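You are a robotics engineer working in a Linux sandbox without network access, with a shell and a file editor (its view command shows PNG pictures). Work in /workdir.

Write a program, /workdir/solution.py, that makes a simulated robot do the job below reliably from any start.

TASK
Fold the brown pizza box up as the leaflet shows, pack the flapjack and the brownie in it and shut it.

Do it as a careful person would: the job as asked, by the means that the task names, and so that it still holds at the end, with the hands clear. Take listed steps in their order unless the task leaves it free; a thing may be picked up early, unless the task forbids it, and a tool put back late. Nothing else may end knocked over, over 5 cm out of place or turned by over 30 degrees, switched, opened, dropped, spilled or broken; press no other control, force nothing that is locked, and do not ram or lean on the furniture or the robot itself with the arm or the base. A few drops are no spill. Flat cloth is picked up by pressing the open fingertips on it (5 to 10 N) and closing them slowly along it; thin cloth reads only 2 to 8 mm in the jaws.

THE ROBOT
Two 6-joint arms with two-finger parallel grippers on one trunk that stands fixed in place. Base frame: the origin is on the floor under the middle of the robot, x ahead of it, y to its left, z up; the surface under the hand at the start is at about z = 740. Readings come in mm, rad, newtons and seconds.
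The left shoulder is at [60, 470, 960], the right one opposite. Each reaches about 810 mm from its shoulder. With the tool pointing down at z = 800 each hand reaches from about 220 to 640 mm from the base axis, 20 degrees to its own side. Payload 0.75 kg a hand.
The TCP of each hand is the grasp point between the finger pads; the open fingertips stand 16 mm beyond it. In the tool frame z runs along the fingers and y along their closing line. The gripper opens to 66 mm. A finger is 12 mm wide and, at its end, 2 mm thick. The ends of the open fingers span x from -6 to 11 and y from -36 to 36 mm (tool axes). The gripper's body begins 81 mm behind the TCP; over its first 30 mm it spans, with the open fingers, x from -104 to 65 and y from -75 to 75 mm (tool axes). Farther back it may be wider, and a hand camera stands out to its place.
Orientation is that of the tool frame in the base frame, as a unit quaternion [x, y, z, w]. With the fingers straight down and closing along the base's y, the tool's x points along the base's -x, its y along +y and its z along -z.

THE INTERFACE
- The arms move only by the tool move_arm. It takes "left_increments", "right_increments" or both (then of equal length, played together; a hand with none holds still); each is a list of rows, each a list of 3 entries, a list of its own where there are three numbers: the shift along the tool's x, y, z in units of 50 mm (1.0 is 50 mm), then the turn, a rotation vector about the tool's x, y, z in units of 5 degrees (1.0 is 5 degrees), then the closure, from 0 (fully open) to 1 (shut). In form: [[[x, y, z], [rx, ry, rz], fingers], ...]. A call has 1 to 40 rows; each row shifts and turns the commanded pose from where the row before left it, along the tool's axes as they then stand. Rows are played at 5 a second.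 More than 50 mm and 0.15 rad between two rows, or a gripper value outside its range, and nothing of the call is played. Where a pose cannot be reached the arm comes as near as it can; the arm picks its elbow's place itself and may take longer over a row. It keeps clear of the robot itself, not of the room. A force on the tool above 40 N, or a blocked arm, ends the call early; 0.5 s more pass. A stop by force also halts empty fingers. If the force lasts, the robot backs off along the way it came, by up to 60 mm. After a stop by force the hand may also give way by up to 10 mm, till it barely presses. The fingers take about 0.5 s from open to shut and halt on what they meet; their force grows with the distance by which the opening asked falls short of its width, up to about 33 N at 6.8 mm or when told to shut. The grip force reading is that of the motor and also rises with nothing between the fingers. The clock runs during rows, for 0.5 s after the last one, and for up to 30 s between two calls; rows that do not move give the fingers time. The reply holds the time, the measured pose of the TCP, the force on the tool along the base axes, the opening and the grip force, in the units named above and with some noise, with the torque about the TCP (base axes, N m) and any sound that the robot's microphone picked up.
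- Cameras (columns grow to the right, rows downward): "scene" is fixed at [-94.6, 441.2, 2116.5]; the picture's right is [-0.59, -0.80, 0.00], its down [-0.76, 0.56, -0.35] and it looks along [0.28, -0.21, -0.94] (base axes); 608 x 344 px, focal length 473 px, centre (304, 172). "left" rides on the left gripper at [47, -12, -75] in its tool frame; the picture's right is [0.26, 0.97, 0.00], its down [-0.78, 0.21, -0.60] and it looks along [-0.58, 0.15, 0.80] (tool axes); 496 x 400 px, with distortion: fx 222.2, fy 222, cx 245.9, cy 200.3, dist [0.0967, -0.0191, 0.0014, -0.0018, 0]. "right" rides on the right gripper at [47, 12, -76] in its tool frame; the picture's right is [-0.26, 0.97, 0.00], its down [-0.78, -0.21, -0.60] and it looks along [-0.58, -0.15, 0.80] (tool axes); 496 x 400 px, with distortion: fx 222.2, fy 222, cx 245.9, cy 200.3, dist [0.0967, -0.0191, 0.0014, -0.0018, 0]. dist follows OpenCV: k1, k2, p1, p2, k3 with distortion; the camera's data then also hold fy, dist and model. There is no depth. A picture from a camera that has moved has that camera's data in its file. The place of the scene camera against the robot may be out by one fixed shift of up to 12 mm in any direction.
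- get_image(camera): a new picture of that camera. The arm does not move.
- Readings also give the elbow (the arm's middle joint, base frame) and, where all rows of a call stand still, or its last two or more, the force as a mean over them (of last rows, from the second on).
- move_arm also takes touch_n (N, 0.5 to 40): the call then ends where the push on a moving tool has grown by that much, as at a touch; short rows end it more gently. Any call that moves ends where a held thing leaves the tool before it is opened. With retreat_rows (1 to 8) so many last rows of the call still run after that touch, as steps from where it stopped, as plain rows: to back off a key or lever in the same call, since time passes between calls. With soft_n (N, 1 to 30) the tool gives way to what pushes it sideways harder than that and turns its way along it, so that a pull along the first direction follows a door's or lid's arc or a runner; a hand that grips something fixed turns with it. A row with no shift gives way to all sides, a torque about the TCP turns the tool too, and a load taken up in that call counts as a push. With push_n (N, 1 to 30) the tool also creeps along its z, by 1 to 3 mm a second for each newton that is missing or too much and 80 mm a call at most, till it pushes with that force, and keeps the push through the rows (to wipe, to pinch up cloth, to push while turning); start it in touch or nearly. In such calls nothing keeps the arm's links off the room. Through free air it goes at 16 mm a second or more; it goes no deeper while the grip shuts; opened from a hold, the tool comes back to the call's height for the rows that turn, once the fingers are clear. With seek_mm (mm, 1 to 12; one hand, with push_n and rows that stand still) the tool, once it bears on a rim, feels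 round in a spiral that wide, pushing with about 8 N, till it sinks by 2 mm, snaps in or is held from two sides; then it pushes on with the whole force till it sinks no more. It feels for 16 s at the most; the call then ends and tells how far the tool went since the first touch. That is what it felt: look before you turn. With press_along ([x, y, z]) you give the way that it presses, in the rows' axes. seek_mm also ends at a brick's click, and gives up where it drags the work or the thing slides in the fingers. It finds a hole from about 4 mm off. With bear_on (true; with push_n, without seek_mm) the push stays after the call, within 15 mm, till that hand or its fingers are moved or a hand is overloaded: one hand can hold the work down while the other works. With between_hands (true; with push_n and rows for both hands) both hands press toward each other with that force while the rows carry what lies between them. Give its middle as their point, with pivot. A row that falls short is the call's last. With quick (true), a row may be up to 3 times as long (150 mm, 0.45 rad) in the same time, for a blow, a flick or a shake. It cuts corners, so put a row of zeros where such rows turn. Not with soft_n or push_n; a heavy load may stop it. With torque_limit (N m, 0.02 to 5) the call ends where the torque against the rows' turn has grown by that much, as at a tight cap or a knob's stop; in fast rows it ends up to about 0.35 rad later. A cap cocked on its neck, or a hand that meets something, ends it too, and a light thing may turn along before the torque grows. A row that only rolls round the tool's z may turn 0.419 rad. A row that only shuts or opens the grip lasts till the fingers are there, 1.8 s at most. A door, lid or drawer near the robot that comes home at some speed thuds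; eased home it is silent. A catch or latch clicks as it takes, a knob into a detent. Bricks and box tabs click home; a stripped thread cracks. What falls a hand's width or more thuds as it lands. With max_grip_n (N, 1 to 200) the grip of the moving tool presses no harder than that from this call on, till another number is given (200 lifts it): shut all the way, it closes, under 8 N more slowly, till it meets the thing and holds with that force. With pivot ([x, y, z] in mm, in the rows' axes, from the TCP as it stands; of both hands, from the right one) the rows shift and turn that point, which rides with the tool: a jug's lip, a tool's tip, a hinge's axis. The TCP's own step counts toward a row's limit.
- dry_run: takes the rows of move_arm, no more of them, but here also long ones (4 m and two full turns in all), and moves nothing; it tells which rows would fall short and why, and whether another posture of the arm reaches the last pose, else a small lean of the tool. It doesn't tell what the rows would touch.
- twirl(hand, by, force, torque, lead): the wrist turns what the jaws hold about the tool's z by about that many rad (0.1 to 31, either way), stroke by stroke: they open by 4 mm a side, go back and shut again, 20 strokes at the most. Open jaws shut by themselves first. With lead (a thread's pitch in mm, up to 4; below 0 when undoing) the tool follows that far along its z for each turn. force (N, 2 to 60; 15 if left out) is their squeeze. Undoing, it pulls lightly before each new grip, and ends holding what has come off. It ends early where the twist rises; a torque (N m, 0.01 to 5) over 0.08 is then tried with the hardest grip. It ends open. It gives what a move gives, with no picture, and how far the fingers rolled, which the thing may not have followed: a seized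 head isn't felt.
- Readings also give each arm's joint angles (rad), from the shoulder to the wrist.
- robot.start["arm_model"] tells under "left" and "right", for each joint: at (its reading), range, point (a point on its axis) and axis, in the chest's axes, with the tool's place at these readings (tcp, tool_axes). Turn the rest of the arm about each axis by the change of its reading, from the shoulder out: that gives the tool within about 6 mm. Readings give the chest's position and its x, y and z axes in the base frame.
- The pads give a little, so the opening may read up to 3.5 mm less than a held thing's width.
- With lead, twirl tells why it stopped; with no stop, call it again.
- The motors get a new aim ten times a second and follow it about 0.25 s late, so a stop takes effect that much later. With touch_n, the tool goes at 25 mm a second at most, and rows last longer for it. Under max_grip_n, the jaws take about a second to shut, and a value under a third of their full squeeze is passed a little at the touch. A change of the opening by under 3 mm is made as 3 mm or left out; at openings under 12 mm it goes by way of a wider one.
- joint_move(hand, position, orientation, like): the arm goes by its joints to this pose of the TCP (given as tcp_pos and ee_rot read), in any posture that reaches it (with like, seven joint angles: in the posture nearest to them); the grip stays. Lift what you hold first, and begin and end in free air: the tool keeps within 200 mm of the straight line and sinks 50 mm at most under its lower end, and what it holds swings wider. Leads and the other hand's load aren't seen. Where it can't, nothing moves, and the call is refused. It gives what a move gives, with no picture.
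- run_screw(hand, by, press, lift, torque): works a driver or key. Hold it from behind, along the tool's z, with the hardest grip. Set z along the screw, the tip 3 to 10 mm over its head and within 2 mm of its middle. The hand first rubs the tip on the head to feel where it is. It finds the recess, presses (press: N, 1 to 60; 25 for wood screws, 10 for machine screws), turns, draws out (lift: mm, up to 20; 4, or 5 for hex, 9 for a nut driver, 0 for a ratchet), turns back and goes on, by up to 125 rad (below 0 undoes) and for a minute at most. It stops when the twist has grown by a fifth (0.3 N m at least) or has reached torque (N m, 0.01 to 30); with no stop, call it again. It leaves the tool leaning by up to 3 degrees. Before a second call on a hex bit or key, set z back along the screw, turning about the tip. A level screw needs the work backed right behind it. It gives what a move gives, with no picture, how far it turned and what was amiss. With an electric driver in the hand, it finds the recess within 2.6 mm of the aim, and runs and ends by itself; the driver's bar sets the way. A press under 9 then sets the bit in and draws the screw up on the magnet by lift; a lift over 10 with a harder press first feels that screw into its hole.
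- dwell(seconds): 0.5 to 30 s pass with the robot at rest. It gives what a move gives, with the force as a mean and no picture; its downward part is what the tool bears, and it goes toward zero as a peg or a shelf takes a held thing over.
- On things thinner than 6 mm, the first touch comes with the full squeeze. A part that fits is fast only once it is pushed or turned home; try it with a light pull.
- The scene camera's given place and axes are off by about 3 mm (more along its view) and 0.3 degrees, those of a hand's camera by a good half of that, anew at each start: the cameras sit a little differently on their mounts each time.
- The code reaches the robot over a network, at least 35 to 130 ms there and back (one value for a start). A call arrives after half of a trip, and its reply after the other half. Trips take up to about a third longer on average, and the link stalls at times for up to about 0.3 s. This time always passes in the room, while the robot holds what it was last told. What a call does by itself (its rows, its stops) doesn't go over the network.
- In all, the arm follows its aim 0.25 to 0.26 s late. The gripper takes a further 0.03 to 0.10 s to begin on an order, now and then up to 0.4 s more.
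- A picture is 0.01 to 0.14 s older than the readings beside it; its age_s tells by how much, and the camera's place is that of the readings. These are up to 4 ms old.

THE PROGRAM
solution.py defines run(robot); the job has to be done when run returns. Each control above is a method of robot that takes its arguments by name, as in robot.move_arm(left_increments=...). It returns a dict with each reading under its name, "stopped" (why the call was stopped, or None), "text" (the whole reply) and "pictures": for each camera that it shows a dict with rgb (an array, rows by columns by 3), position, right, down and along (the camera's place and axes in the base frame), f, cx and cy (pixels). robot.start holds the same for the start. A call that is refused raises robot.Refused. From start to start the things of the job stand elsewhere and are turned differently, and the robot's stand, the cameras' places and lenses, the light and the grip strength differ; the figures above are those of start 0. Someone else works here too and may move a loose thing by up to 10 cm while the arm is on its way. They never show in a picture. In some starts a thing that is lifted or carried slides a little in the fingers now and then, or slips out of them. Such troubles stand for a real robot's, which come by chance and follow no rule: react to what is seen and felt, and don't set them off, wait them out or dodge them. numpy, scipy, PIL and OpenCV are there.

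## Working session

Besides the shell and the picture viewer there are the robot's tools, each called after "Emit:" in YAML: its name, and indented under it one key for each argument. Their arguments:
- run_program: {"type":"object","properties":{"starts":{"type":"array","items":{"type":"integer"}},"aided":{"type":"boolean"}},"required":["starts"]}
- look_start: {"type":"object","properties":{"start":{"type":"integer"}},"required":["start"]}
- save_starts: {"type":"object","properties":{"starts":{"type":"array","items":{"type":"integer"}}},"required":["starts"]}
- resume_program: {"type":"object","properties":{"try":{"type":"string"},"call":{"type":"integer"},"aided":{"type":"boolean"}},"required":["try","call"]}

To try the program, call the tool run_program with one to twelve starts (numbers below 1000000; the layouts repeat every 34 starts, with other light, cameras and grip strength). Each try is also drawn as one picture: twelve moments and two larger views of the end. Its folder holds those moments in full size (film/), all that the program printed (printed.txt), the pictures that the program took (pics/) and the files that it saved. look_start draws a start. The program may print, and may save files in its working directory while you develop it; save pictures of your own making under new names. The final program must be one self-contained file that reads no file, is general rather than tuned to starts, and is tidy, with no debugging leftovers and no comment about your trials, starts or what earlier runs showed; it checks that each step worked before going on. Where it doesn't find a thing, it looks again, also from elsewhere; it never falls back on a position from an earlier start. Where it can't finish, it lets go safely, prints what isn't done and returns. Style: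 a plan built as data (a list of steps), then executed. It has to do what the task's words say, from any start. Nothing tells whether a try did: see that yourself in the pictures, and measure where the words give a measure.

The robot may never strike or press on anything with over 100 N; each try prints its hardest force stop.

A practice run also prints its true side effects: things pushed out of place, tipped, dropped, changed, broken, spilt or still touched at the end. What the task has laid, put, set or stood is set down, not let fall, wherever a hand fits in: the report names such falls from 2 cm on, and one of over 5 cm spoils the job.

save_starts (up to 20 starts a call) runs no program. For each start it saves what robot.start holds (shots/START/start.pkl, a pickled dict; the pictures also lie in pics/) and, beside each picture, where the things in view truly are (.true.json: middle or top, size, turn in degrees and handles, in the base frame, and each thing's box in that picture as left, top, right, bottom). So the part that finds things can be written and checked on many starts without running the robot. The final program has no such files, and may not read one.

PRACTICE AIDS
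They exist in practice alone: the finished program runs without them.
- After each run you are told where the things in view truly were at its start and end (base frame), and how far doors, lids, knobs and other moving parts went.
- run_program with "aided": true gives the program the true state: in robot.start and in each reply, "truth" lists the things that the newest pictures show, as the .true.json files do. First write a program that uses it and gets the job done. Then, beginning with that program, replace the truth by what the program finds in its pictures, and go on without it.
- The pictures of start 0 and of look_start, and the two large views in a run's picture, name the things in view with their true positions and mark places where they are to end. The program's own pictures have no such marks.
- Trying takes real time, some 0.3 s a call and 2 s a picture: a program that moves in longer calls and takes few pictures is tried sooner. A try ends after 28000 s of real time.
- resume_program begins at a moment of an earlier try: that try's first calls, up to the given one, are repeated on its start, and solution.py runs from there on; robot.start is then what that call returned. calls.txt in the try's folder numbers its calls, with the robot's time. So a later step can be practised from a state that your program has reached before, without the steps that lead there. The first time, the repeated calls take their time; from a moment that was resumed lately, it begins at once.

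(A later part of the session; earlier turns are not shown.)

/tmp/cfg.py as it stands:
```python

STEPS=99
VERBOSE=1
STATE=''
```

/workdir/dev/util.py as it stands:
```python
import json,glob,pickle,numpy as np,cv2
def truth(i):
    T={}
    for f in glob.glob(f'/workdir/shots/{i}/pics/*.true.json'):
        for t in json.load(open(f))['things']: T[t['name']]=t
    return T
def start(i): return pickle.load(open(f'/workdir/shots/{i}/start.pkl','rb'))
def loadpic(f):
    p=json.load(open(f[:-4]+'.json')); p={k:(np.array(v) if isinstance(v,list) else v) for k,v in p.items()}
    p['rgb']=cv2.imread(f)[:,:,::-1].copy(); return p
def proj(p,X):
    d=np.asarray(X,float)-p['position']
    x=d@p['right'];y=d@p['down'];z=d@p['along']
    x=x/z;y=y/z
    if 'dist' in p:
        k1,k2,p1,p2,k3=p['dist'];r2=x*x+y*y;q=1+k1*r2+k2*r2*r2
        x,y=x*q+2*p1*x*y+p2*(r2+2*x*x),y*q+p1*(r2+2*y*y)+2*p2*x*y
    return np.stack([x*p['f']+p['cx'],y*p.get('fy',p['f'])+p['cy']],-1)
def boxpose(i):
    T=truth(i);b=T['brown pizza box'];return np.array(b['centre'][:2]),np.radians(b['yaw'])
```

```bash
cd /workdir && cat src/j_move.py src/k_bars.py src/l_run.py dev/tail.py dev/go.py dev/mock.py
```

```text
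# ---------------------------------------------------------------- moving the box


class Slide(Step):
    """Take the box by a side wall, or press on the flat blank with both fingertips, and slide it along a path."""
    order = ('take', 'leave')
    touched = WALLS

    def parts(self, angles):
        grips = list(wall_grips(angles, (-45, 0, 45), (-40, -20, 0, 20, 40)))
        return [map(self.pinching, grips) if grips else self.dragging()]

    @staticmethod
    def pinching(grip):
        return Role({'take': taking(grip) + [Way(shift(z=2) @ grip, 0)], 'leave': leaving(grip)},
                    cost=4 * (1 + grip[2, 2]) * 5 + abs(grip[1, 3]) / 20)

    @staticmethod
    def dragging():
        for v, azimuth, tilt, roll in itertools.product((-35, 35, 235), range(0, 360, 30), (15, 30, 45), (0, 180)):
            above, near, on = (shift(0, v, z + 5 * sin(tilt)) @ pointing(azimuth, tilt, roll) for z in (70, CARD + 9, CARD))
            yield Role({'take': [Way(above), Way(near), Way(on, load=(0, 0, -3), pace=3), Way(on, load=(0, 0, -14), rest=1)],
                        'leave': [Way(on), Way(near, pace=5), Way(above)]}, cost=abs(tilt - 30) / 6 + v / 60)

    def leg(self, rig, path):
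        """The hand and the role that get farthest along the path, and how far."""
        part, options = Casting(rig, self, rig.room.box.angles).lead, []
        for arm in rig.arms:
            q, spare = map(np.array, zip(*(part.fitness(arm, rig.room, on_table(*place)) for place in path)))
            spare[1:][abs(np.diff(q, axis=0)).max((2, 3)) > 60] = -1
            spare = np.minimum.accumulate(spare)
            for role, own in zip(part.roles, spare.T):
                count = (own > 3).sum()
                options.append((count, min(own[count - 1], 15) - role.cost, arm, role))
        count, _, arm, role = max(options, key=lambda option: option[:2])
        if count < 2:
            raise Trouble('no hand can move the box')
        return Hand(rig, arm, role), count

    def along(self, rig, path):
        box = rig.room.box
        hand, count = self.leg(rig, path)
        hand.come('take')
        held = hand.role.beats['take'][-1]
        if held.gap:
            hand.feel('take', UP)
        else:
            hand.play('take')
            check_pinch(hand)
        held = held.within(inv(box.pose) @ hand.frame)
        ways = []
        for before, place in zip(path, path[1:count]):
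            way = held.within(on_table(*place))
            heading = unit((way.pose - on_table(*before) @ held.pose)[:3, 3])
            ways.append(replace(way, load=way.load - .3 * way.load[2] * heading, pace=16))
        rig.go(hand.arm, ways)
        hand.frame = on_table(*path[count - 1]) @ inv(box.pose) @ hand.frame
        box.expect_place(path[count - 1], 10, 3)
        hand.play('leave')


# ---------------------------------------------------------------- handling the bars

BAR_GRIP = 4.0                         # well under what dents them
RELEASE = 60.0                         # the opening that frees one
LIFT = 35.0
GRIP_CHOICES = grid((-20, 0, 20), range(-50, 51, 10), (0, 180)).T          # along the bar, tilt, roll
GRIPS = shift(0, GRIP_CHOICES[0], 4 + 5 * sin(abs(GRIP_CHOICES[1]))) @ pointing(90, *GRIP_CHOICES[1:])
GRIP_COSTS = abs(GRIP_CHOICES[0]) / 5 + abs(GRIP_CHOICES[1]) / 12


def spare_at(rig, arm, poses, gap, bar):
    """How much an arm has to spare with its hand at each of the poses, where it may touch only that bar."""
    spare = np.minimum(arm.solve(poses)[1], ENOUGH)
    able = spare > 0
    if able.any():
        balls = placed(poses[able], hand_balls(gap))
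        room = np.minimum(rig.room.clearance(balls), 2 * apart(balls, thinned(rig.room.loose_balls(bar), 12)) + 8)
        spare[able] = np.minimum(spare[able], room.min(1))
    return spare


def grip_spare(rig, arm, bar, poses, which=slice(None)):
    """For each pose of a bar and each grip, how much the arm has to spare in taking it or laying it down so."""
    hands = poses[..., None, :, :] @ GRIPS[which]
    return np.minimum(*(spare_at(rig, arm, shift(z=z) @ hands, OPEN, bar) for z in (0, 50))) - GRIP_COSTS[which]


def bar_room(rig, bar, poses):
    """How much room a bar has on the table at each of the poses."""
    balls = placed(poses, BAR_BALLS)
    room = np.minimum(rig.room.clearance(balls, low=True), apart(balls, thinned(rig.room.loose_balls(bar), 12)) + 8)
    return np.minimum(room, rig.room.support(balls[..., :3]) - 15).min(-1)


def settle(rig, arm, way):
    """Go to a waypoint, and tell the shift that makes up for how far off the fingers come to rest."""
    rig.go(arm, [replace(way, rest=1)])
    return shift(*(way.pose - arm.tip)[:3, 3].clip(-4, 4) / 2)


def check_bar(arm):
    if not 44 < arm.width < 56:
        raise Trouble(f'the {arm.name} hand has no bar in it')


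def take_bar(rig, arm, bar, grip):
    rig.travel_to(arm, shift(z=50) @ bar.pose @ grip, OPEN)
    rig.confirm(arm, bar)
    pose = bar.pose @ grip
    pose = settle(rig, arm, Way(shift(z=22) @ pose)) @ pose
    rig.go(arm, [Way(pose, pace=6, rest=1)])
    rig.go(arm, [Way(pose, 0, rest=7)], max_grip_n=BAR_GRIP)
    check_bar(arm)
    rig.go(arm, [Way(shift(z=LIFT) @ pose, 0, pace=8)])
    check_bar(arm)


def lay_bar(rig, arm, pose, height):
    """Lower the hand that holds a bar to the pose, let go and rise."""
    pose = settle(rig, arm, Way(shift(z=15) @ pose, 0, pace=12)) @ pose
    check_bar(arm)
    rig.go(arm, [Way(pose, 0, pace=4, rest=1), Way(pose, RELEASE, rest=4)])
    rig.go(arm, [Way(shift(z=height) @ pose, RELEASE, pace=12)], max_grip_n=FULL_GRIP)


def parking_options(rig, bar, needs, clear_for):
    """Score, arm, grip and pose for laying a bar where it is clear of more than so many of the needs,
    or where the other arm can take it on."""
    poses = on_table(*grid(range(200, 760, 30), range(-760, 950, 30), range(0, 180, 30)).T)
    poses = poses[rig.room.support(poses[:, :3, 3]) > 55]
    poses = poses[bar_room(rig, bar, poses) > 15]
    gaps = np.array([bar_gap(poses[:, None], thinned(floor, 12), on_table(*places[::-2].T)).min(1) for floor, places in needs])
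    lasts = (np.minimum.accumulate(gaps) > BAR_GAP + 12).sum(0)
    merit = np.where(lasts == len(needs), 25 + gaps.min(0).clip(0, 70) / 10, 8 * lasts / len(needs))
    merit[lasts <= clear_for] = -np.inf
    picks = {arm: grip_spare(rig, arm, bar, bar.pose) for arm in rig.arms}
    for arm, pick in picks.items():
        worth = merit
        if pick.max() > 0 and picks[rig.other(arm)].max() < 6 and not bar.handed_on:
            ease = grip_spare(rig, rig.other(arm), bar, poses, GRIP_CHOICES[0] == 0).max(-1)
            worth = np.maximum(merit, np.where(ease > 10, 10 + ease / 4, -np.inf))
        spots, worth = poses[np.isfinite(worth)], worth[np.isfinite(worth)]
        for k, about in itertools.product(np.flatnonzero(pick > 0), (0, 180)):
            targets = spots @ turn('z', about)
            spare = np.minimum(grip_spare(rig, arm, bar, targets, [k])[:, 0], pick[k])
            turned = abs(wrap(atan(targets[:, 1, 0], targets[:, 0, 0]) - bar.state[2]))
            effort = norm((targets - bar.pose)[:, :3, 3], axis=1) / 120 + turned / 60 + np.maximum(14 - spare, 0) ** 2 / 12
            scores = np.where(spare > 3, worth - effort, -np.inf)
            yield from ((scores[n], arm, GRIPS[k], targets[n]) for n in np.argsort(-scores)[:2] if spare[n] > 3)


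def park(rig, bar, needs):
    """Lay a bar aside if it is in the way of one of the needs and there is a better place. Tells whether it did."""
    clashes = [k for k, need in enumerate(needs) if in_the_way(bar, *need)]
    if not clashes:
        return False
    options = sorted(parking_options(rig, bar, needs, clashes[0]), key=lambda option: -option[0])
    for _, arm, grip, target in options[:8]:
        start, end = (arm.solve(shift(z=LIFT) @ pose @ grip)[0] for pose in (bar.pose, target))
        if rig.route(arm, start, end, 0, bar, grip) is not None:
            take_bar(rig, arm, bar, grip)
            rig.travel_to(arm, shift(z=LIFT) @ target @ grip, 0, bar, grip)
            lay_bar(rig, arm, target @ grip, 50)
            bar.expect_place(place_of(target), 6, 4)
            bar.handed_on = any(in_the_way(bar, *need) for need in needs)
            rig.confirm(arm, bar)
            rig.go_home(arm)
            return True
    bar.parking *= 3
    return False


def easy_to_take(rig, bar, poses):
    return np.maximum(*(grip_spare(rig, arm, bar, poses).max(-1) for arm in rig.arms))


def nudge(rig, bar):
    """Push a bar along the table with two fingertips, to where it is easier to take."""
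    options = []
    for heading, half, gap in ((0, 26, 60), (180, 26, 60), (90, 62.5, 32), (270, 62.5, 32)):
        side = bar.pose @ turn('z', heading)
        tilt, roll = grid(range(-55, 31, 5), (0, 180)).T
        hands = shift(-half - 6 - 12 * np.tan(np.radians(abs(tilt.clip(max=0)))), 0, 4 + 5 * sin(abs(tilt))) @ pointing(0, tilt, roll)
        for far, veer in grid((30, 55, 80, 110), (-.2, 0, .2)):
            moves = [shift(y=1 / np.radians(veer)) @ turn('z', veer * s) @ shift(y=-1 / np.radians(veer)) if veer else shift(s)
                     for s in np.linspace(0, far, 6)]
            poses = side @ np.array(moves) @ turn('z', -heading)
            room = bar_room(rig, bar, poses)
            if room[1:].min() < min(10, room[0]):
                continue
            gain = easy_to_take(rig, bar, poses[-1])
            before = [shift(z=45) @ side @ shift(-12), side @ shift(-12)]
            line = np.array(before + [side @ move for move in moves] + [shift(z=45) @ side @ moves[-1] @ shift(-8)])
            for arm in rig.arms:
                spare = spare_at(rig, arm, line[:, None] @ hands, gap, bar).min(0) - abs(tilt) / 12
                score = min(gain, 14) + min(spare.max(), 10) - far / 40 - abs(veer) * 5
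                if spare.max() > 0:
                    options.append((score, arm, line @ hands[spare.argmax()], gap, poses[-1]))
    if not options:
        raise Trouble('a bar is out of reach')
    _, arm, line, gap, target = max(options, key=lambda option: option[0])
    line, target = inv(bar.pose) @ line, inv(bar.pose) @ target
    rig.travel_to(arm, bar.pose @ line[0], gap)
    rig.confirm(arm, bar)
    rig.go(arm, [Way(pose, gap, pace=8) for pose in line[1:]], bar.pose)
    bar.expect_place(place_of(bar.pose @ target), 8, 5)
    rig.confirm(arm, bar)
    rig.go_home(arm)


class Pack(Step):
    """Lay a bar across the base of the box."""
    order = ('put', 'leave')

    def __init__(self, bar, v):
        self.title, self.bar, self.slot = 'pack a bar', bar, shift(0, v, CARD) @ turn('z', 90)
        self.laid = False

    def parts(self, angles):
        return [(self.packing(grip, cost, about) for grip, cost in zip(GRIPS, GRIP_COSTS) for about in (0, 180))]

    def packing(self, grip, cost, about):
        put, pick = self.slot @ turn('z', about) @ grip, self.bar.pose @ grip
        return Role({'put': [Way(shift(z=75) @ put, 0), Way(put, 0)], 'leave': [Way(shift(z=75) @ put, RELEASE)]}, cost,
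                    {'pick': [Way(shift(z=50) @ pick), Way(pick)]})

    def perform(self, rig, hand):
        grip = inv(self.bar.pose) @ hand.role.elsewhere['pick'][-1].pose
        above, put = (rig.room.box.pose @ way.pose for way in hand.role.beats['put'])
        take_bar(rig, hand.arm, self.bar, grip)
        rig.travel_to(hand.arm, above, 0, self.bar, grip)
        rig.look(hand.arm)
        lay_bar(rig, hand.arm, put, 75)
        rig.look(hand.arm)
        self.laid = True
        rig.room.bars.remove(self.bar)

    def done(self, rig):
        return self.laid


# ---------------------------------------------------------------- the plan and carrying it out

ATTEMPTS = 4
PREPARATIONS = 10                      # moves of the box or the bars ahead of one step


def make_plan(bars):
    """The leaflet's steps, with the bars packed before the lid is shut."""
    return [
        *[Crease(f'{side} wall', 57.7, 89, 85, [f'{side} front ear', f'{side} back ear']) for side in SIDES],
        *[Ear(side, end) for end in ('front', 'back') for side in SIDES],
        RaiseFront(),
        RollFront(),
        *[Crease(f'{side} wing', 50, 91, 86) for side in SIDES],
        Crease('flap', 50, 62, 45),
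        *[Pack(bar, v) for bar, v in zip(bars, (37, -27))],
        Shut(),
    ]


def prepare(rig, stations, steps):
    """Bring the box to where the first of the steps can be done, with no bar in the way. Gives its cast."""
    room, moves = rig.room, 0
    for _ in range(PREPARATIONS):
        awkward = [bar for bar in room.bars if easy_to_take(rig, bar, bar.pose) < 6]
        if awkward:
            nudge(rig, awkward[0])
            continue
        needs = stations.needs(steps, stations.choose(steps, moves))
        if any(park(rig, bar, needs) for bar in list(room.bars)):
            continue
        floor, places = needs[0]
        if any(in_the_way(bar, floor, places) for bar in room.bars):
            raise Trouble('a bar is in the way')
        if len(places) == 1:
            return Casting(rig, steps[0], room.box.angles).best(places[0])
        Slide().along(rig, places)
        rig.withdraw()
        inspect(rig, [{}])
        moves += 1
    raise Trouble('the box did not get to its place')


def carry_out(rig, stations, steps):
    """Do the first of the steps, till it is seen to be done."""
    step = steps[0]
    for _ in range(ATTEMPTS):
        guesses = [{}]
        try:
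            cast = prepare(rig, stations, steps)
            guesses = [step.course[-1]] + step.mishaps
            lead, *helps = cast.roles
            step.perform(rig, Hand(rig, cast.arm, lead), *(Hand(rig, rig.other(cast.arm), role) for role in helps))
        except Trouble as trouble:
            print(f'{step.title}: {trouble}')
        rig.withdraw()
        inspect(rig, guesses, step.focus)
        if step.done(rig):
            return
    raise Trouble(f'could not {step.title}')


def run(robot):
    rig = Rig(robot)
    survey(rig)
    plan, stations = make_plan(rig.room.bars), Stations(rig)
    while plan:
        carry_out(rig, stations, plan)
        plan.pop(0)


# ======================================================== development only
import pickle, base64, time, traceback, io, copy
np.set_printoptions(precision=0, suppress=True, linewidth=200)
LOG = open('log.txt', 'w')
REF = {'': (0, 0), 'right side': (86.5, 0), 'left side': (-86.5, 0), 'back wall': (0, 91.5), 'front wall': (0, -91.5)}
SHORT = {'right side': 'RS', 'left side': 'LS', 'right back ear': 'rb', 'left back ear': 'lb', 'right front ear': 'rf', 'left front ear': 'lf', 'front wall': 'FW', 'wall top': 'WT', 'inner wall': 'IW', 'back wall': 'BW', 'lid': 'LID', 'lid flap': 'FL', 'right lid wing': 'rw', 'left lid wing': 'lw'}
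MINE = {'right wall': 'RS', 'left wall': 'LS', 'flap': 'FL', 'right wing': 'rw', 'left wing': 'lw'}
class Proxy:
    def __init__(s, robot, calls=0):
        s.robot, s.calls, s.last, s.start, s.truth, s.old = robot, calls, robot.start, robot.start, None, {}
        s.known, s.place, s.said = [], np.full(3, np.nan), []
    def __getattr__(s, name):
        def call(**kw):
            s.calls += 1
            reply = getattr(s.robot, name)(**kw)
            s.last = {**s.last, **reply}
            if reply.get('truth'):
                s.truth = reply['truth']; place = true_place_now()
                if np.isfinite(place).all(): s.place = place
                s.truth = list({x['name']: x for x in s.known + reply['truth']}.values()); s.known = s.truth
            if reply.get('stopped'): log('  STOPPED', reply['stopped'])
            for line in reply.get('text', '').splitlines():
                if not line.startswith(('time', 'left_', 'right_', 'chest', 'stopped in', 'left joints allow', 'right joints allow')) and name != 'get_image' and line.strip() and line not in s.said: log('  >', line[:200]); s.said += [line] * ('heard' not in line)
            return reply
        return call
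P = None
def log(*a): print(f"[{P.calls} {P.last['time_s']:.0f}s]", *a, file=LOG, flush=True)
def true_place(): return P.place
def true_place_now():
    t = {x['name'][16:]: x for x in P.truth or [] if x['name'].startswith('brown pizza box')}
    A = np.array([REF[k] for k in REF if k in t]); B = np.array([t[k].get('pivot', t[k]['centre'])[:2] for k in REF if k in t])
    if len(A) < 2: return np.full(3, np.nan)
    a = A - A.mean(0); b = B - B.mean(0); ang = atan((a[:, 0] * b[:, 1] - a[:, 1] * b[:, 0]).sum(), (a * b).sum())
    return np.r_[B.mean(0) - turn('z', ang)[:2, :2] @ A.mean(0), ang]
def true_angles():
    t = {x['name'][16:]: x for x in P.truth or [] if x['name'].startswith('brown pizza box')}
    return {SHORT[k]: t[k]['now'] for k in SHORT if k in t}
def changes():
    now = true_angles(); now.update(zip(('x', 'y', 'yaw'), true_place()))
    for x in P.truth or []:
        if x['name'] in ('flapjack', 'brownie'): now.update({x['name'][0] + k: v for k, v in zip(('x', 'y', 'z', 'yaw', 'tilt'), [*x['centre'], x['yaw'], x['tilt']])})
        if x['name'] == 'brown pizza box': now['tilt'] = x['tilt']
    out = {k: v for k, v in now.items() if abs(v - P.old.get(k, 0)) > 1.5}
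    P.old.update(out)
    return ' '.join(f'{k}={v:.0f}' for k, v in out.items())
def belief(rig):
    b = rig.room.box; t = true_angles(); mine = {MINE.get(k) or SHORT.get(k): v for k, v in b.angles.items()}
    if not t: return f'{b.state[:3]} ' + ' '.join(f'{k}={v:.0f}' for k, v in mine.items() if k and abs(v) > 3)
    return f'err {b.state[:3] - true_place()} ' + ' '.join(f'{k}:{mine[k]:.0f}/{v:.0f}' for k, v in t.items() if abs(mine[k] - v) > 2.5)
def wrap_fn(owner, name, before=None, after=None):
    f = getattr(owner, name) if owner else globals()[name]
    def g(*a, **k):
        if before: before(*a, **k)
        try: r = f(*a, **k)
        except Trouble as t:
            if not getattr(t, 'logged', 0): log(f'  TROUBLE in {name}: {t}', changes()); t.logged = 1
            raise
        if after: after(r, *a, **k)
        return r
    setattr(owner, name, g) if owner else globals().__setitem__(name, g)
def force(arm): return np.array(P.last[arm.name + '_wrist_force'])
def after_play(r, h, beat, *a, **k):
    if VERBOSE: log(f'   {h.arm.name[0]} {beat} lag{h.lag} F{h.frame[:3, :3].T @ force(h.arm)} w{h.arm.width:.0f}', changes())
wrap_fn(Hand, 'play', after=after_play)
wrap_fn(Hand, 'come')
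wrap_fn(Hand, 'hold_down', after=lambda r, h, *a, **k: VERBOSE and log(f'   held F{force(h.arm)} load{h.arm.load}', changes()))
wrap_fn(Crease, 'finger', after=lambda r, s, h: VERBOSE and log(f'    finger {np.array(r)} F{force(h.arm)}', changes()))
wrap_fn(Rig, 'confirm', after=lambda r, rig, arm, thing: VERBOSE and log(f'   {arm.name[0]} confirm', belief(rig) if thing.shape is BOX else thing.state[:3], changes()))
wrap_fn(Rig, 'withdraw')
wrap_fn(None, 'inspect', after=lambda r, rig, *a: log('  inspect', belief(rig), '|', changes()))
wrap_fn(None, 'seek_box', before=lambda *a: log('  seek_box'))
wrap_fn(None, 'park', after=lambda r, rig, bar, s: r and log('  park at', bar.state[:3], bar.handed_on, changes()))
wrap_fn(None, 'nudge', before=lambda rig, bar: log('  nudge', bar.state[:3]), after=lambda r, rig, bar: log('  nudged', bar.state[:3], changes()))
wrap_fn(None, 'take_bar', after=lambda r, rig, arm, *a: log(f'  took w{arm.width} f{P.last[arm.name + "_grasp_force"]}', changes()))
wrap_fn(None, 'lay_bar', after=lambda r, rig, arm, *a: log('  laid', changes()))
wrap_fn(Slide, 'along', before=lambda s, rig, path: log('  slide', path[0], '->', path[-1]), after=lambda r, s, rig, path: log('  slid to', rig.room.box.state[:3], changes()))
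wrap_fn(None, 'prepare', after=lambda c, rig, st, steps: log(f'  cast {c.arm.name} spare {c.spare:.0f} at', rig.room.box.state[:3]))
for cls in (Crease, Ear, RaiseFront, RollFront, Shut, Pack): wrap_fn(cls, 'perform')
def dump(rig, plan):
    def thing(t): return dict(vars(t), shape=t.shape is BOX)
    bars = list(dict.fromkeys(rig.room.bars + [s.bar for s in plan if isinstance(s, Pack)]))
    return dict(calls=P.calls, arms=[dict(vars(a)) for a in rig.arms], leaflet=rig.room.leaflet, box=thing(rig.room.box), bars=[thing(b) for b in bars],
                loose=len(rig.room.bars), left=len(plan), packs=[bars.index(s.bar) for s in plan if isinstance(s, Pack)], old=P.old)
def restore(d):
    def thing(v):
        t = Thing(BOX if v['shape'] else BAR, (0, 0, 0)); vars(t).update({k: x for k, x in v.items() if k != 'shape'}); return t
    rig = Rig.__new__(Rig); rig.robot, rig.heard, rig.arms = P, '', []
    for v in d['arms']:
        a = Arm.__new__(Arm); vars(a).update(v); rig.arms.append(a)
    rig.room = Room([a.shoulder for a in rig.arms]); rig.room.leaflet = d['leaflet']; rig.room.box = thing(d['box'])
    bars = [thing(b) for b in d['bars']]; rig.room.bars = bars[:d['loose']]; P.old = d['old']
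    return rig, make_plan(([None, None] + [bars[k] for k in d['packs']])[-2:])[-d['left']:]
def run(robot):
    global P
    d = pickle.loads(base64.b64decode(STATE)) if STATE else None
    P = Proxy(robot, d['calls'] if d else 0)
    try:
        if d: rig, plan = restore(d)
        else:
            rig = Rig(P); survey(rig); plan = make_plan(rig.room.bars)
            log('survey', belief(rig), [b.state[:3] for b in rig.room.bars], changes())
        stations = Stations(rig)
        for _ in range(STEPS):
            if not plan: log('ALL DONE'); break
            pickle.dump(dump(rig, plan), open(f'state{14 - len(plan)}.pkl', 'wb'))
            log(f'== {14 - len(plan)} {plan[0].title}')
            carry_out(rig, stations, plan); plan.pop(0)
        pickle.dump(dump(rig, plan), open(f'state{14 - len(plan)}.pkl', 'wb'))
    except Exception:
        print('FAILED', traceback.format_exc()[-700:], file=LOG, flush=True)
    P.get_image(camera='scene'); log('end', changes())
"""go.py [steps] [verbose] [run_dir step] : build a development solution.py"""
import sys,subprocess,base64,pickle,glob
steps=int(sys.argv[1]) if len(sys.argv)>1 else 99
verbose=int(sys.argv[2]) if len(sys.argv)>2 else 1
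state=''
if len(sys.argv)>4:
    d=glob.glob(f'/workdir/runs/{sys.argv[3]}*')[0];raw=open(f'{d}/state{sys.argv[4]}.pkl','rb').read();state=base64.b64encode(raw).decode()
    print('resume',d.split('/')[-1],'call',pickle.loads(raw)['calls'])
extra=open(sys.argv[5]).read() if len(sys.argv)>5 else ''
open('/tmp/cfg.py','w').write(f'\nSTEPS={steps}\nVERBOSE={verbose}\nSTATE={state!r}\n'+extra)
subprocess.run(['/workdir/dev/b.sh','dev/tail.py','/tmp/cfg.py'])
"""mock.py layout... : run solution.py (development build) on an ideal kinematic robot"""
import sys,os,runpy,time,pickle,util,numpy as np
os.makedirs('/tmp/mock',exist_ok=True)
src=open('/workdir/solution.py').read()
for i in map(int,sys.argv[1:]):
    os.makedirs(f'/tmp/mock/{i}',exist_ok=True);os.chdir(f'/tmp/mock/{i}')
    G={'__name__':'sol'};import types;m=types.ModuleType('sol');sys.modules['sol']=m;G=m.__dict__
    tail=src.index('# ======================================================== development only')
    exec(src[:tail],G)
    class Mock:
        start=util.start(i%34);t=0;soft=False;rows=0
        def reply(s):
            r={'stopped':None,'text':'heard: click' if s.click else '','time_s':s.t}
            for a in s.rig.arms:
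                p=a.forward(a.goal)@G['inv'](G['TIP'])
                r.update({a.name+'_tcp_pos':p[:3,3],a.name+'_ee_rot':G['Rotation'].from_matrix(p[:3,:3]).as_quat(),a.name+'_grip_width':max(a.gap,51 if s.soft else 1.8) if a.gap==0 else a.gap,a.name+'_wrist_force':[0,0,0],a.name+'_grasp_force':0})
            return r
        click=False
        def move_arm(s,max_grip_n=None,**kw):
            if max_grip_n: s.soft=max_grip_n<10
            n={len(v) for k,v in kw.items() if 'incr' in k};assert len(n)==1;n=n.pop();assert 1<=n<=40
            for k,v in kw.items():
                if 'incr' in k:
                    for sh,ro,g in v: assert np.linalg.norm(sh)<=1 and np.linalg.norm(ro)*5<=8.59 and 0<=g<=1
            s.t+=n/5+.5;return s.reply()
        def dwell(s,seconds): s.t+=seconds;return s.reply()
        def get_image(s,camera): return {'pictures':{camera:s.start['pictures'][camera]}}
    M=Mock()
    def survey(rig):
        M.rig=rig;l,b,bars=pickle.load(open('/workdir/dev/rooms.pkl','rb'))[i%34]
        for a in sorted(rig.arms,key=lambda a:-a.tip[2,3]): rig.go_home(a)
        rig.room.leaflet=l;rig.room.box=G['Thing'](G['BOX'],b);rig.room.bars=[G['Thing'](G['BAR'],p) for p in bars]
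    rnd=np.random.default_rng(i)
    def inspect(rig,guesses,focus=(0,0),*a,**k):
        box=rig.room.box;rig.look_over(G['apply'](box.pose,np.array([[*focus,0]]))[0])
        box.expect_angles(guesses[0],1)
        if guesses==[{}]: box.expect_place(box.state[:3]+rnd.normal(size=3)*[3,3,1],1,1)
    G['survey']=survey;G['inspect']=inspect;G['Rig'].confirm=lambda *a,**k:None
    if os.path.exists('/workdir/dev/mock_extra.py'): exec(open('/workdir/dev/mock_extra.py').read(),G)
    exec(src[tail:],G);G['VERBOSE']=0
    t=time.time();G['run'](M);G['LOG'].close()
    L=open('log.txt').read()
    print(i,'FAIL' if 'FAILED' in L else 'done',f'cpu {time.time()-t:.0f} robot {M.t:.0f}s calls {G["P"].calls}',*(f'{k} {L.count("  "+k+" ")}' for k in('slide','park','nudge','TROUBLE')),flush=True)
    for l in [l for l in L.splitlines() if 'TROUBLE' in l][:3]: print('    ',l[:150])
    if 'FAILED' in L: print('    ',L[L.index('FAILED'):][-300:])
```

```bash
cd /workdir && python3 dev/go.py 6 1 && ls runs | tail -3 && cat dev/lg.sh && cat dev/off.py
```

```text
048_start24
049_start12
049_start24
#!/bin/bash
# lg.sh run-prefix [from [to]]
cd /workdir; for d in runs/$1*; do echo "## $d"; sed 's/  */ /g; s/\. / /g; s/\.\]/]/g; s/\[ /[/g; s/-0 /0 /g; s/-0\]/0]/g; s/ (the readings are.*//; s/the force on the tool passed its limit/force/' $d/log.txt | grep -v "joints allow" | sed -n "${2:-1},${3:-400}p" | cut -c1-${W:-170}; done
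"""offline helpers"""
import sys,time,pickle,glob,json;sys.path.insert(0,'/workdir/dev')
import util,flatfit
from lib import *
np.set_printoptions(precision=1,suppress=True,linewidth=200)
class R: pass
def true_place(i): return place_of(flatfit.true_box(list(util.truth(i%34).values())))
def load(run):
    r=R();r.start=pickle.load(open(run+'/start.pkl','rb'));rig=Rig(r);arms={a.name:a for a in rig.arms}
    return rig,[View(p,arms.get(n)) for p,n,q in pickle.load(open(run+'/views.pkl','rb'))]
def overlay(view,shape,state,pose=None,s=1):
    pose=view.pose if pose is None else pose
    im=cv2.resize(view.rgb.astype(np.uint8)[:,:,::-1],None,fx=s,fy=s,interpolation=cv2.INTER_CUBIC)
    pts,owner,out,tg=match_outline(view,shape,state,pose,3)
    u=view.project(apply(shape.parts(state)[owner],pts[:,None])[:,0],pose)
    for p,t in zip(u,tg):
        ok=np.isfinite(t[0]) and norm(t-p)<1.3
        cv2.circle(im,(int((p[0]+.5)*s),int((p[1]+.5)*s)),1 if s>1 else 0,(0,255,0) if ok else (0,0,255),-1)
    return im
def mont(ims,cols,out='/tmp/m.png'):
    H=max(i.shape[0] for i in ims);W=max(i.shape[1] for i in ims);M=np.zeros((-(-len(ims)//cols)*H,cols*W,3),np.uint8)
    for k,im in enumerate(ims): M[k//cols*H:k//cols*H+im.shape[0],k%cols*W:k%cols*W+im.shape[1]]=im
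    cv2.imwrite(out,M)
def loadcal(run):
    rig,views=load(run);c,p=pickle.load(open(run+'/cal.pkl','rb'))
    for a,(o,cam,s) in zip(rig.arms,c): a.offset,a.camera,a.seat=o,cam,s
    rig.room.box=Thing(BOX,p);return rig,views
RUNS=sorted(r[:-8] for r in glob.glob('runs/04[56]_start*/cal.pkl'))
def loadroom(run):
    rig,views=loadcal(run);l,e,b,bars=pickle.load(open(run+'/room.pkl','rb'));rig.room.leaflet=l;rig.room.bars=[Thing(BAR,p) for p in bars];return rig,views
def truthrig(i):
    r=R();r.start=util.start(i);rig=Rig(r);l,b,bars=pickle.load(open('/workdir/dev/rooms.pkl','rb'))[i]
    rig.room.leaflet=l;rig.room.box=Thing(BOX,b);rig.room.bars=[Thing(BAR,p) for p in bars]
    for a in rig.arms: a.q=a.goal=rig.home(a);a.tip=a.forward(a.q)
    return rig
def loadstate(run,k):
    d=pickle.load(open(glob.glob(f'/workdir/runs/{run}*')[0]+f'/state{k}.pkl','rb'))
    def thing(v):
        t=Thing(BOX if v['shape'] else BAR,(0,0,0));vars(t).update({k:x for k,x in v.items() if k!='shape'});return t
    rig=Rig.__new__(Rig);rig.heard,rig.arms='',[]
    for v in d['arms']:
        a=Arm.__new__(Arm);vars(a).update(v);rig.arms.append(a)
    rig.room=Room([a.shoulder for a in rig.arms]);rig.room.leaflet=d['leaflet'];rig.room.box=thing(d['box'])
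    bars=[thing(b) for b in d['bars']];rig.room.bars=bars[:d['loose']]
    return rig,make_plan(([None,None]+[bars[k] for k in d['packs']])[-2:])[-d['left']:]
def pic(run,n,rig):
    f=glob.glob(f'/workdir/runs/{run}*/pics/{n:03d}_*.png')[0];name=f[:-4].split('_')[-1]
    return View(util.loadpic(f),{a.name:a for a in rig.arms}.get(name))
def drawmap(rig,boxes=(),pts=(),s=.42):
    "top view: x up, y left"
    im=np.full((int(1000*s),int(1500*s),3),255,np.uint8)
    def px(p): p=np.atleast_2d(p);return np.round(np.c_[(900-p[:,1])*s,(950-p[:,0])*s]).astype(np.int32)
    def poly(T,P,c,fill=False):
        q=px(apply(T,with_column(np.array(P,float),0)))
        cv2.fillPoly(im,[q],c) if fill else cv2.polylines(im,[q],True,c,1)
    L=rig.room.leaflet;poly(L,[(-450,-650),(250,-650),(250,650),(-450,650)],(225,225,225),1);poly(L,[(0,-210),(190,-210),(190,210),(0,210)],(200,120,0),1)
    poly(np.eye(4),[(175,-900),(175,900)],(0,0,0))
    for a in rig.arms: cv2.circle(im,tuple(map(int,px(a.shoulder)[0])),int(600*s),(150,150,150),1)
    for p,c in pts:
        for q in px(p): cv2.circle(im,tuple(map(int,q)),1,c,-1)
    for k,(st,c) in enumerate(list(boxes)+[(rig.room.box.state,(0,90,160))]):
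        for part,pan in zip(BOX.parts(st),BOX.panels.values()): poly(part,pan.outline,c)
    for b in rig.room.bars: poly(b.pose,BAR.panels['bar'].outline,(0,0,200),1)
    return im
def mockstate(i,k):
    import shutil,os;os.makedirs('/workdir/runs/m',exist_ok=True);shutil.copy(f'/tmp/mock/{i}/state{k}.pkl','/workdir/runs/m/');r=loadstate('m',k);shutil.rmtree('/workdir/runs/m');return r
```

Emit:
run_program:
  starts: [12,24]
  aided: true

```text
start 12: the program ran to its end; ended at 334 s after 118 calls; force stops 0; side effects: none; picture: runs/050_start12/film.png
truly, at the start (base frame, mm): brown pizza box middle [330.0, 9.0, 741.0], turned 0.0 degrees; flapjack middle [257.0, -355.0, 748.0], turned -143.0 degrees; brown pizza box inside top [330.0, 11.0, 743.0], turned 0.0 degrees; brownie middle [443.0, -264.0, 748.0], turned -76.0 degrees; brown pizza box back wall middle [329.0, 129.0, 741.0], turned to -0.0 degrees (shut 90.0, open 0.0); brown pizza box right side middle [445.0, 10.0, 741.0], turned to -0.0 degrees (shut 90.0, open 0.0); brown pizza box right back ear middle [444.0, 127.0, 741.0], turned to 0.0 degrees (shut 90.0, open 0.0); brown pizza box left side middle [214.0, 9.0, 741.0], turned to 0.0 degrees (shut 90.0, open 0.0); brown pizza box left back ear middle [214.0, 126.0, 741.0], turned to 0.0 degrees (shut 90.0, open 0.0); brown pizza box front wall middle [330.0, -111.0, 741.0], turned to -0.0 degrees (shut 90.0, open 0.0); brown pizza box lid middle [329.0, 244.0, 741.0], turned to 0.0 degrees (shut 90.0, open 0.0); brown pizza box right front ear middle [445.0, -108.0, 741.0], turned to -0.0 degrees (shut 90.0, open 0.0); brown pizza box wall top middle [330.0, -143.0, 741.0], turned to -0.0 degrees (shut 90.0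, open 0.0); brown pizza box right lid wing middle [433.0, 248.0, 741.0], turned to 0.0 degrees (shut 90.0, open 0.0); brown pizza box left front ear middle [215.0, -109.0, 741.0], turned to -0.0 degrees (shut 90.0, open 0.0); brown pizza box left lid wing middle [224.0, 248.0, 741.0], turned to 0.0 degrees (shut 90.0, open 0.0)
truly, at the end (base frame, mm): brown pizza box middle [329.0, -30.0, 742.0], turned -8.0 degrees; flapjack middle [257.0, -355.0, 748.0], turned -143.0 degrees; brown pizza box inside top [330.0, -28.0, 743.0], turned -8.0 degrees; brownie middle [628.0, -396.0, 748.0], turned -60.0 degrees; brown pizza box lid flap middle [377.0, 312.0, 742.0], turned to 0.0 degrees (shut 90.0, open 0.0)
truly, parts that move: brown pizza box back wall turns from 90 (shut) to 0 (open) degrees: -0 at the start, -0 to -0 on the way, -0 at the end; brown pizza box right side turns from 90 (shut) to 0 (open) degrees: -0 at the start, -0 to 8.3 on the way, 8.3 at the end; brown pizza box right back ear turns from 90 (shut) to 0 (open) degrees: 0 at the start, 0 to 0.1 on the way, 0 at the end; brown pizza box left side turns from 90 (shut) to 0 (open) degrees: 0 at the start, 0 to 0 on the way, 0 at the end; brown pizza box left back ear turns from 90 (shut) to 0 (open) degrees: 0 at the start, 0 to 0.1 on the way, 0 at the end; brown pizza box front wall turns from 90 (shut) to 0 (open) degrees: -0 at the start, -0 to 0.2 on the way, 0.2 at the end; brown pizza box lid turns from 90 (shut) to 0 (open) degrees: 0 at the start, 0 to 0 on the way, 0 at the end; brown pizza box right front ear turns from 90 (shut) to 0 (open) degrees: -0 at the start, -0 to -0 on the way, 0 at the end
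fold up the right wall: the finger slipped off the edge
fold up the right wall: the finger slipped off the edge
fold up the right wall: the finger slipped off the edge
fold up the right wall: the finger slipped off the edge

start 24: the program ran to its end; ended at 628 s after 217 calls; force stops 0; side effects: none; picture: runs/050_start24/film.png
truly, at the start (base frame, mm): brown pizza box middle [468.0, 274.0, 741.0], turned 10.0 degrees; flapjack middle [387.0, -24.0, 748.0], turned 71.0 degrees; brown pizza box inside top [468.0, 276.0, 743.0], turned 10.0 degrees; brownie middle [613.0, -176.0, 748.0], turned 118.0 degrees; brown pizza box left side middle [355.0, 254.0, 741.0], turned to 0.0 degrees (shut 90.0, open 0.0); brown pizza box left back ear middle [334.0, 369.0, 741.0], turned to 0.0 degrees (shut 90.0, open 0.0); brown pizza box left front ear middle [376.0, 138.0, 741.0], turned to -0.0 degrees (shut 90.0, open 0.0); brown pizza box back wall middle [447.0, 392.0, 741.0], turned to -0.0 degrees (shut 90.0, open 0.0); brown pizza box front wall middle [490.0, 156.0, 741.0], turned to -0.0 degrees (shut 90.0, open 0.0); brown pizza box left lid wing middle [323.0, 490.0, 741.0], turned to 0.0 degrees (shut 90.0, open 0.0); brown pizza box inner wall middle [501.0, 93.0, 741.0], turned to -0.0 degrees (shut 90.0, open 0.0); brown pizza box wall top middle [496.0, 124.0, 741.0], turned to -0.0 degrees (shut 90.0, open 0.0); brown pizza box lid middle [426.0, 506.0, 741.0], turned to 0.0 degrees (shut 90.0, open 0.0); brown pizza box right side middle [582.0, 295.0, 741.0], turned to -0.0 degrees (shut 90.0, open 0.0); brown pizza box right back ear middle [561.0, 410.0, 741.0], turned to 0.0 degrees (shut 90.0, open 0.0); brown pizza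 box right front ear middle [603.0, 179.0, 741.0], turned to -0.0 degrees (shut 90.0, open 0.0)
truly, at the end (base frame, mm): brown pizza box middle [401.0, -33.0, 742.0], turned 11.0 degrees; flapjack middle [647.0, -275.0, 748.0], turned 91.0 degrees; brown pizza box inside top [400.0, -31.0, 743.0], turned 11.0 degrees; brownie middle [613.0, -176.0, 748.0], turned 118.0 degrees
truly, parts that move: brown pizza box left side turns from 90 (shut) to 0 (open) degrees: 0 at the start, 0 to 152.1 on the way, 90.4 at the end; brown pizza box left back ear turns from 90 (shut) to 0 (open) degrees: 0 at the start, -48.9 to 0.1 on the way, -24.2 at the end; brown pizza box left front ear turns from 90 (shut) to 0 (open) degrees: -0 at the start, -49 to 137.2 on the way, 80.7 at the end; brown pizza box back wall turns from 90 (shut) to 0 (open) degrees: -0 at the start, -0.5 to 0.2 on the way, -0 at the end; brown pizza box front wall turns from 90 (shut) to 0 (open) degrees: -0 at the start, -0 to 0.4 on the way, 0.2 at the end; brown pizza box left lid wing turns from 90 (shut) to 0 (open) degrees: 0 at the start, 0 to 0.2 on the way, 0.2 at the end; brown pizza box inner wall turns from 90 (shut) to 0 (open) degrees: -0 at the start, -0 to -0 on the way, -0 at the end; brown pizza box wall top turns from 90 (shut) to 0 (open) degrees: -0 at the start, -0 to -0 on the way, -0 at the end
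fold in the left front ear: the right hand has no card in it
fold in the left front ear: the right hand has no card in it
fold in the left front ear: the right hand has no card in it
```

```bash
cd /workdir && dev/lg.sh 050_start12 1 40; dev/lg.sh 050_start24 1 140
```

```text
## runs/050_start12
[31 84s] survey err [-6 2 1] [array([441., -263., -76]), array([253., -358., 38])] x=330 y=9 fx=257 fy=-355 fz=748 fyaw=-143 bx=443 by=-264 bz=748 byaw=-76
[31 84s] == 0 fold up the right wall
[33 116s] r confirm [438 -263 -76] 
[37 124s] took w45.1 f4.3 by=-262 bz=783
[41 132s] laid bx=628 by=-396 bz=748 byaw=-60
[42 132s] r confirm [623 -396 -59] 
[43 136s] park at [623 -396 -59] False 
[43 136s] slide [324 11 1] -> [340 -30 1]
[45 143s] l confirm err [-5 0 0] 
[46 145s] l take lag[-1 3 0] F[-6 9 22] w65 y=7
[48 149s] l leave lag[0 5 -2] F[0 0 -1] w66 x=348 y=-27
[48 149s] slid to [340 -30 1] 
[52 160s] inspect err [-6 1 0] | 
[52 160s] cast right spare 16 at [342 -27 2]
[54 166s] l confirm err [-5 1 1] 
[55 169s] l hold lag[4 3 2] F[-3 5 24] w0 
[55 169s] held F[-3 5 24] load[0 0 -12] 
[57 173s] r confirm err [-6 1 0] 
[58 176s] r touch lag[1 2 0] F[-6 -6 10] w65 
[59 178s] r push lag[-2 2 1] F[16 2 -1] w66 
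[60 180s] r flick lag[-51 16 -29] F[2 3 -2] w66 x=342 y=-30
[60 180s] finger [147 19] F[2 3 -2] 
[60 180s] TROUBLE in perform: the finger slipped off the edge 
[67 201s] inspect err [-6 1 1] | 
[67 201s] cast right spare 16 at [337 -29 -1]
[69 208s] l confirm err [-5 2 1] 
[70 211s] l hold lag[1 2 2] F[-1 4 24] w0 
[70 211s] held F[-1 4 24] load[0 0 -12] 
[72 215s] r confirm err [-7 2 0] 
[73 217s] r touch lag[3 -6 0] F[-7 -7 12] w65 
[74 219s] r push lag[-2 -4 0] F[16 -1 0] w66 
[75 222s] r flick lag[-55 9 -29] F[1 2 -2] w66 x=339 y=-33 yaw=-4
[75 222s] finger [153 22] F[2 2 -2] 
[75 222s] TROUBLE in perform: the finger slipped off the edge 
[82 243s] inspect err [-6 0 0] | 
[82 243s] cast right spare 16 at [334 -33 -3]
[84 250s] l confirm err [-5 1 0] 
[85 253s] l hold lag[3 2 2] F[-1 2 20] w0 
[88 256s] held F[5 -8 26] load[0 0 -32] 
[90 260s] r confirm err [-6 2 0] 
## runs/050_start24
[33 91s] survey err [3 2 0] [array([389., -23., 71]), array([616., -180., -62])] x=468 y=274 yaw=10 fx=387 fy=-24 fz=748 fyaw=71 bx=613 by=-176 bz=748 byaw=118
[33 91s] == 0 fold up the right wall
[35 128s] r confirm [388 -23 71] 
[39 135s] took w50.4 f3.5 fz=782
[43 143s] laid fx=647 fy=-275 fz=748 fyaw=91
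[44 143s] r confirm [648 -277 91] 
[45 150s] park at [648 -277 91] False 
[45 150s] slide [472 276 10] -> [440 60 26]
[47 158s] l confirm err [4 1 0] 
[48 160s] l take lag[-1 1 -1] F[-6 5 20] w65 
[50 169s] l leave lag[-1 -2 -1] F[0 0 -2] w66 x=456 y=78 yaw=14
[50 169s] slid to [440 60 26] 
[54 180s] inspect err [1 0 0] | 
[54 180s] cast left spare 7 at [457 78 14]
[56 190s] r confirm err [2 0 0] 
[57 193s] r hold lag[4 1 4] F[-6 -6 20] w0 x=458 y=80
[60 197s] held F[4 7 25] load[0 0 -31] 
[62 201s] l confirm err [2 0 0] 
[63 204s] l touch lag[2 2 1] F[-6 7 12] w65 x=456
[64 206s] l push lag[-2 1 0] F[15 2 0] w66 
[65 208s] l flick lag[0 4 -2] F[16 -1 6] w66 RS=48 x=454
[65 208s] finger [49 55] F[15 3 6] 
[66 211s] l reach lag[-1 0 -2] F[0 -1 1] w66 RS=20
[67 217s] l bend lag[8 0 5] F[4 -1 9] w22 RS=139 rb=-7 rf=-7
[67 217s] finger [141 43] F[4 0 9] 
[68 218s] finger [144 43] F[5 2 8] RS=141 rb=-13 rf=-13
[69 219s] finger [146 43] F[3 2 14] RS=144 rb=-20 rf=-20
[70 220s] finger [149 43] F[7 -1 12] RS=146 rb=-26 rf=-26
[71 221s] finger [151 43] F[8 -1 13] RS=148 rb=-31 rf=-31
[72 228s] finger [162 44] F[11 -3 8] RS=159 rb=-72 rf=-72
[73 231s] l back lag[2 -1 -1] F[1 0 -3] w43 RS=94 rb=-39 rf=-39
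[74 233s] r let go lag[0 3 0] F[0 0 -1] w0 y=78
[79 253s] inspect err [2 1 0] rb:-30/-39 rf:-30/-39 | 
[79 253s] == 1 fold up the left wall
[79 253s] slide [455 79 15] -> [460 60 26]
[81 259s] l confirm err [2 1 0] rf:-32/-39 
[82 262s] l take lag[0 0 -3] F[2 -3 -2] w2 yaw=15
[84 265s] l leave lag[2 -2 0] F[0 1 -1] w30 x=461 y=60 yaw=26
[84 265s] slid to [460 60 26] 
[88 278s] inspect err [2 2 0] rf:-32/-39 | 
[88 278s] cast right spare 15 at [463 62 26]
[90 284s] l confirm err [2 2 0] rf:-32/-39 
[91 287s] l hold lag[2 2 1] F[-2 6 20] w0 
[94 291s] held F[0 -1 27] load[0 0 -25] 
[96 294s] r confirm err [3 0 0] rf:-32/-39 
[97 297s] r touch lag[1 0 2] F[-6 -5 14] w66 
[98 299s] r push lag[1 0 0] F[-22 -3 3] w66 
[99 301s] r flick lag[-11 0 -14] F[-24 -4 9] w66 LS=33
[99 301s] finger [33 57] F[-20 -14 9] 
[100 303s] r reach lag[2 0 0] F[-2 0 1] w66 LS=11
[101 309s] r bend lag[-1 1 5] F[-11 -4 11] w24 LS=145 lb=-21 lf=-22 x=463 y=63
[101 309s] finger [146 48] F[-8 -9 11] 
[102 310s] finger [148 48] F[-6 -4 10] LS=147 lb=-28 lf=-28
[103 311s] finger [149 48] F[-7 -6 12] lb=-30 lf=-30
[104 312s] finger [151 48] F[-6 -2 11] LS=149 lb=-35 lf=-35
[105 320s] finger [153 47] F[-3 0 10] LS=152 lb=-49 lf=-49
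[106 322s] r back lag[2 1 1] F[2 -1 -2] w44 LS=90 lb=-24 lf=-24
[107 324s] l let go lag[5 2 1] F[0 0 -2] w0 
[115 347s] inspect err [2 2 0] | 
[115 347s] == 2 fold in the right front ear
[115 347s] slide [464 66 26] -> [400 -30 10]
[117 352s] l confirm err [1 3 0] 
[118 355s] l take lag[2 1 -1] F[1 -2 -1] w2 y=66
[120 360s] l leave lag[0 -2 1] F[-1 0 -2] w30 x=401 y=-31 yaw=11
[120 360s] slid to [400 -30 10] 
[124 371s] inspect err [1 2 0] | 
[124 371s] cast right spare 22 at [402 -30 11]
[126 377s] l confirm err [1 1 -1] 
[127 380s] l hold lag[0 1 -1] F[2 0 18] w0 
[127 380s] held F[2 0 18] load[0 0 -12] 
[129 384s] r confirm err [1 0 0] 
[130 388s] r take lag[-2 1 -2] F[1 0 3] w2 
[131 395s] r twist lag[-1 -5 -1] F[-5 -4 0] w2 RS=89 rf=137 x=398 y=-34
[133 406s] r back lag[-1 0 2] F[1 0 -1] w30 rf=81
[134 408s] l let go lag[1 -1 0] F[0 0 -1] w0 
[142 430s] inspect err [1 2 0] | 
[142 430s] == 3 fold in the left front ear
[142 430s] cast right spare 24 at [400 -31 10]
[144 435s] l confirm err [2 0 0] 
[145 438s] l hold lag[-2 2 1] F[-3 7 22] w0 
[148 442s] held F[0 1 18] load[0 0 -15] 
[150 447s] r confirm err [2 0 -1] 
[151 450s] r take lag[1 1 0] F[-1 1 4] w2 
[152 457s] r twist lag[2 -3 -1] F[-5 -5 1] w2 lf=137 x=400
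[154 468s] r back lag[3 3 1] F[-1 1 -1] w30 lf=81
[155 471s] l let go lag[0 1 0] F[0 1 -2] w0 
[163 491s] inspect err [1 2 0] lf:-1/81 | 
[163 491s] cast right spare 24 at [402 -32 10]
[165 497s] l confirm err [1 1 0] lf:-1/81 
[166 500s] l hold lag[-1 2 1] F[-2 4 21] w0 
[168 502s] held F[0 2 17] load[0 0 -14] 
[170 506s] r confirm err [1 2 0] lf:-1/81 
[171 510s] r take lag[-1 0 -1] F[0 0 1] w0 
[171 510s] TROUBLE in perform: the right hand has no card in it 
[181 536s] inspect err [1 3 0] lf:-1/81 | 
[181 536s] cast right spare 24 at [402 -31 10]
[183 542s] l confirm err [2 1 0] lf:-1/81 
[184 546s] l hold lag[0 1 1] F[-4 5 22] w0 
[187 549s] held F[0 1 18] load[0 0 -15] 
[189 553s] r confirm err [2 1 0] lf:-1/81 
[190 557s] r take lag[-2 -2 -2] F[-1 -1 0] w0 
[190 557s] TROUBLE in perform: the right hand has no card in it 
[200 584s] inspect err [1 2 0] rb:-41/-39 lf:-1/81 | 
[200 584s] cast right spare 24 at [402 -31 10]
[202 590s] l confirm err [1 1 0] rb:-41/-39 lf:-1/81 
[203 593s] l hold lag[-1 1 1] F[-2 2 18] w0 
[203 593s] held F[-2 2 18] load[0 0 -12] 
[205 597s] r confirm err [2 1 0] rb:-41/-39 lf:-1/81 
[206 600s] r take lag[1 2 0] F[0 0 0] w0 
[206 600s] TROUBLE in perform: the right hand has no card in it 
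[216 627s] inspect err [1 2 0] rb:-41/-39 lf:-1/81 | 
FAILED Traceback (most recent call last):
 File "solution.py", line 2209, in run
 carry_out(rig, stations, plan); plan.pop(0)
 ~~~~~~~~~^^^^^^^^^^^^^^^^^^^^^
 File "solution.py", line 2091, in carry_out
 raise Trouble(f'could not {step.title}')
<run_path>.Trouble: could not fold in the left front ear

[217 627s] end 
```

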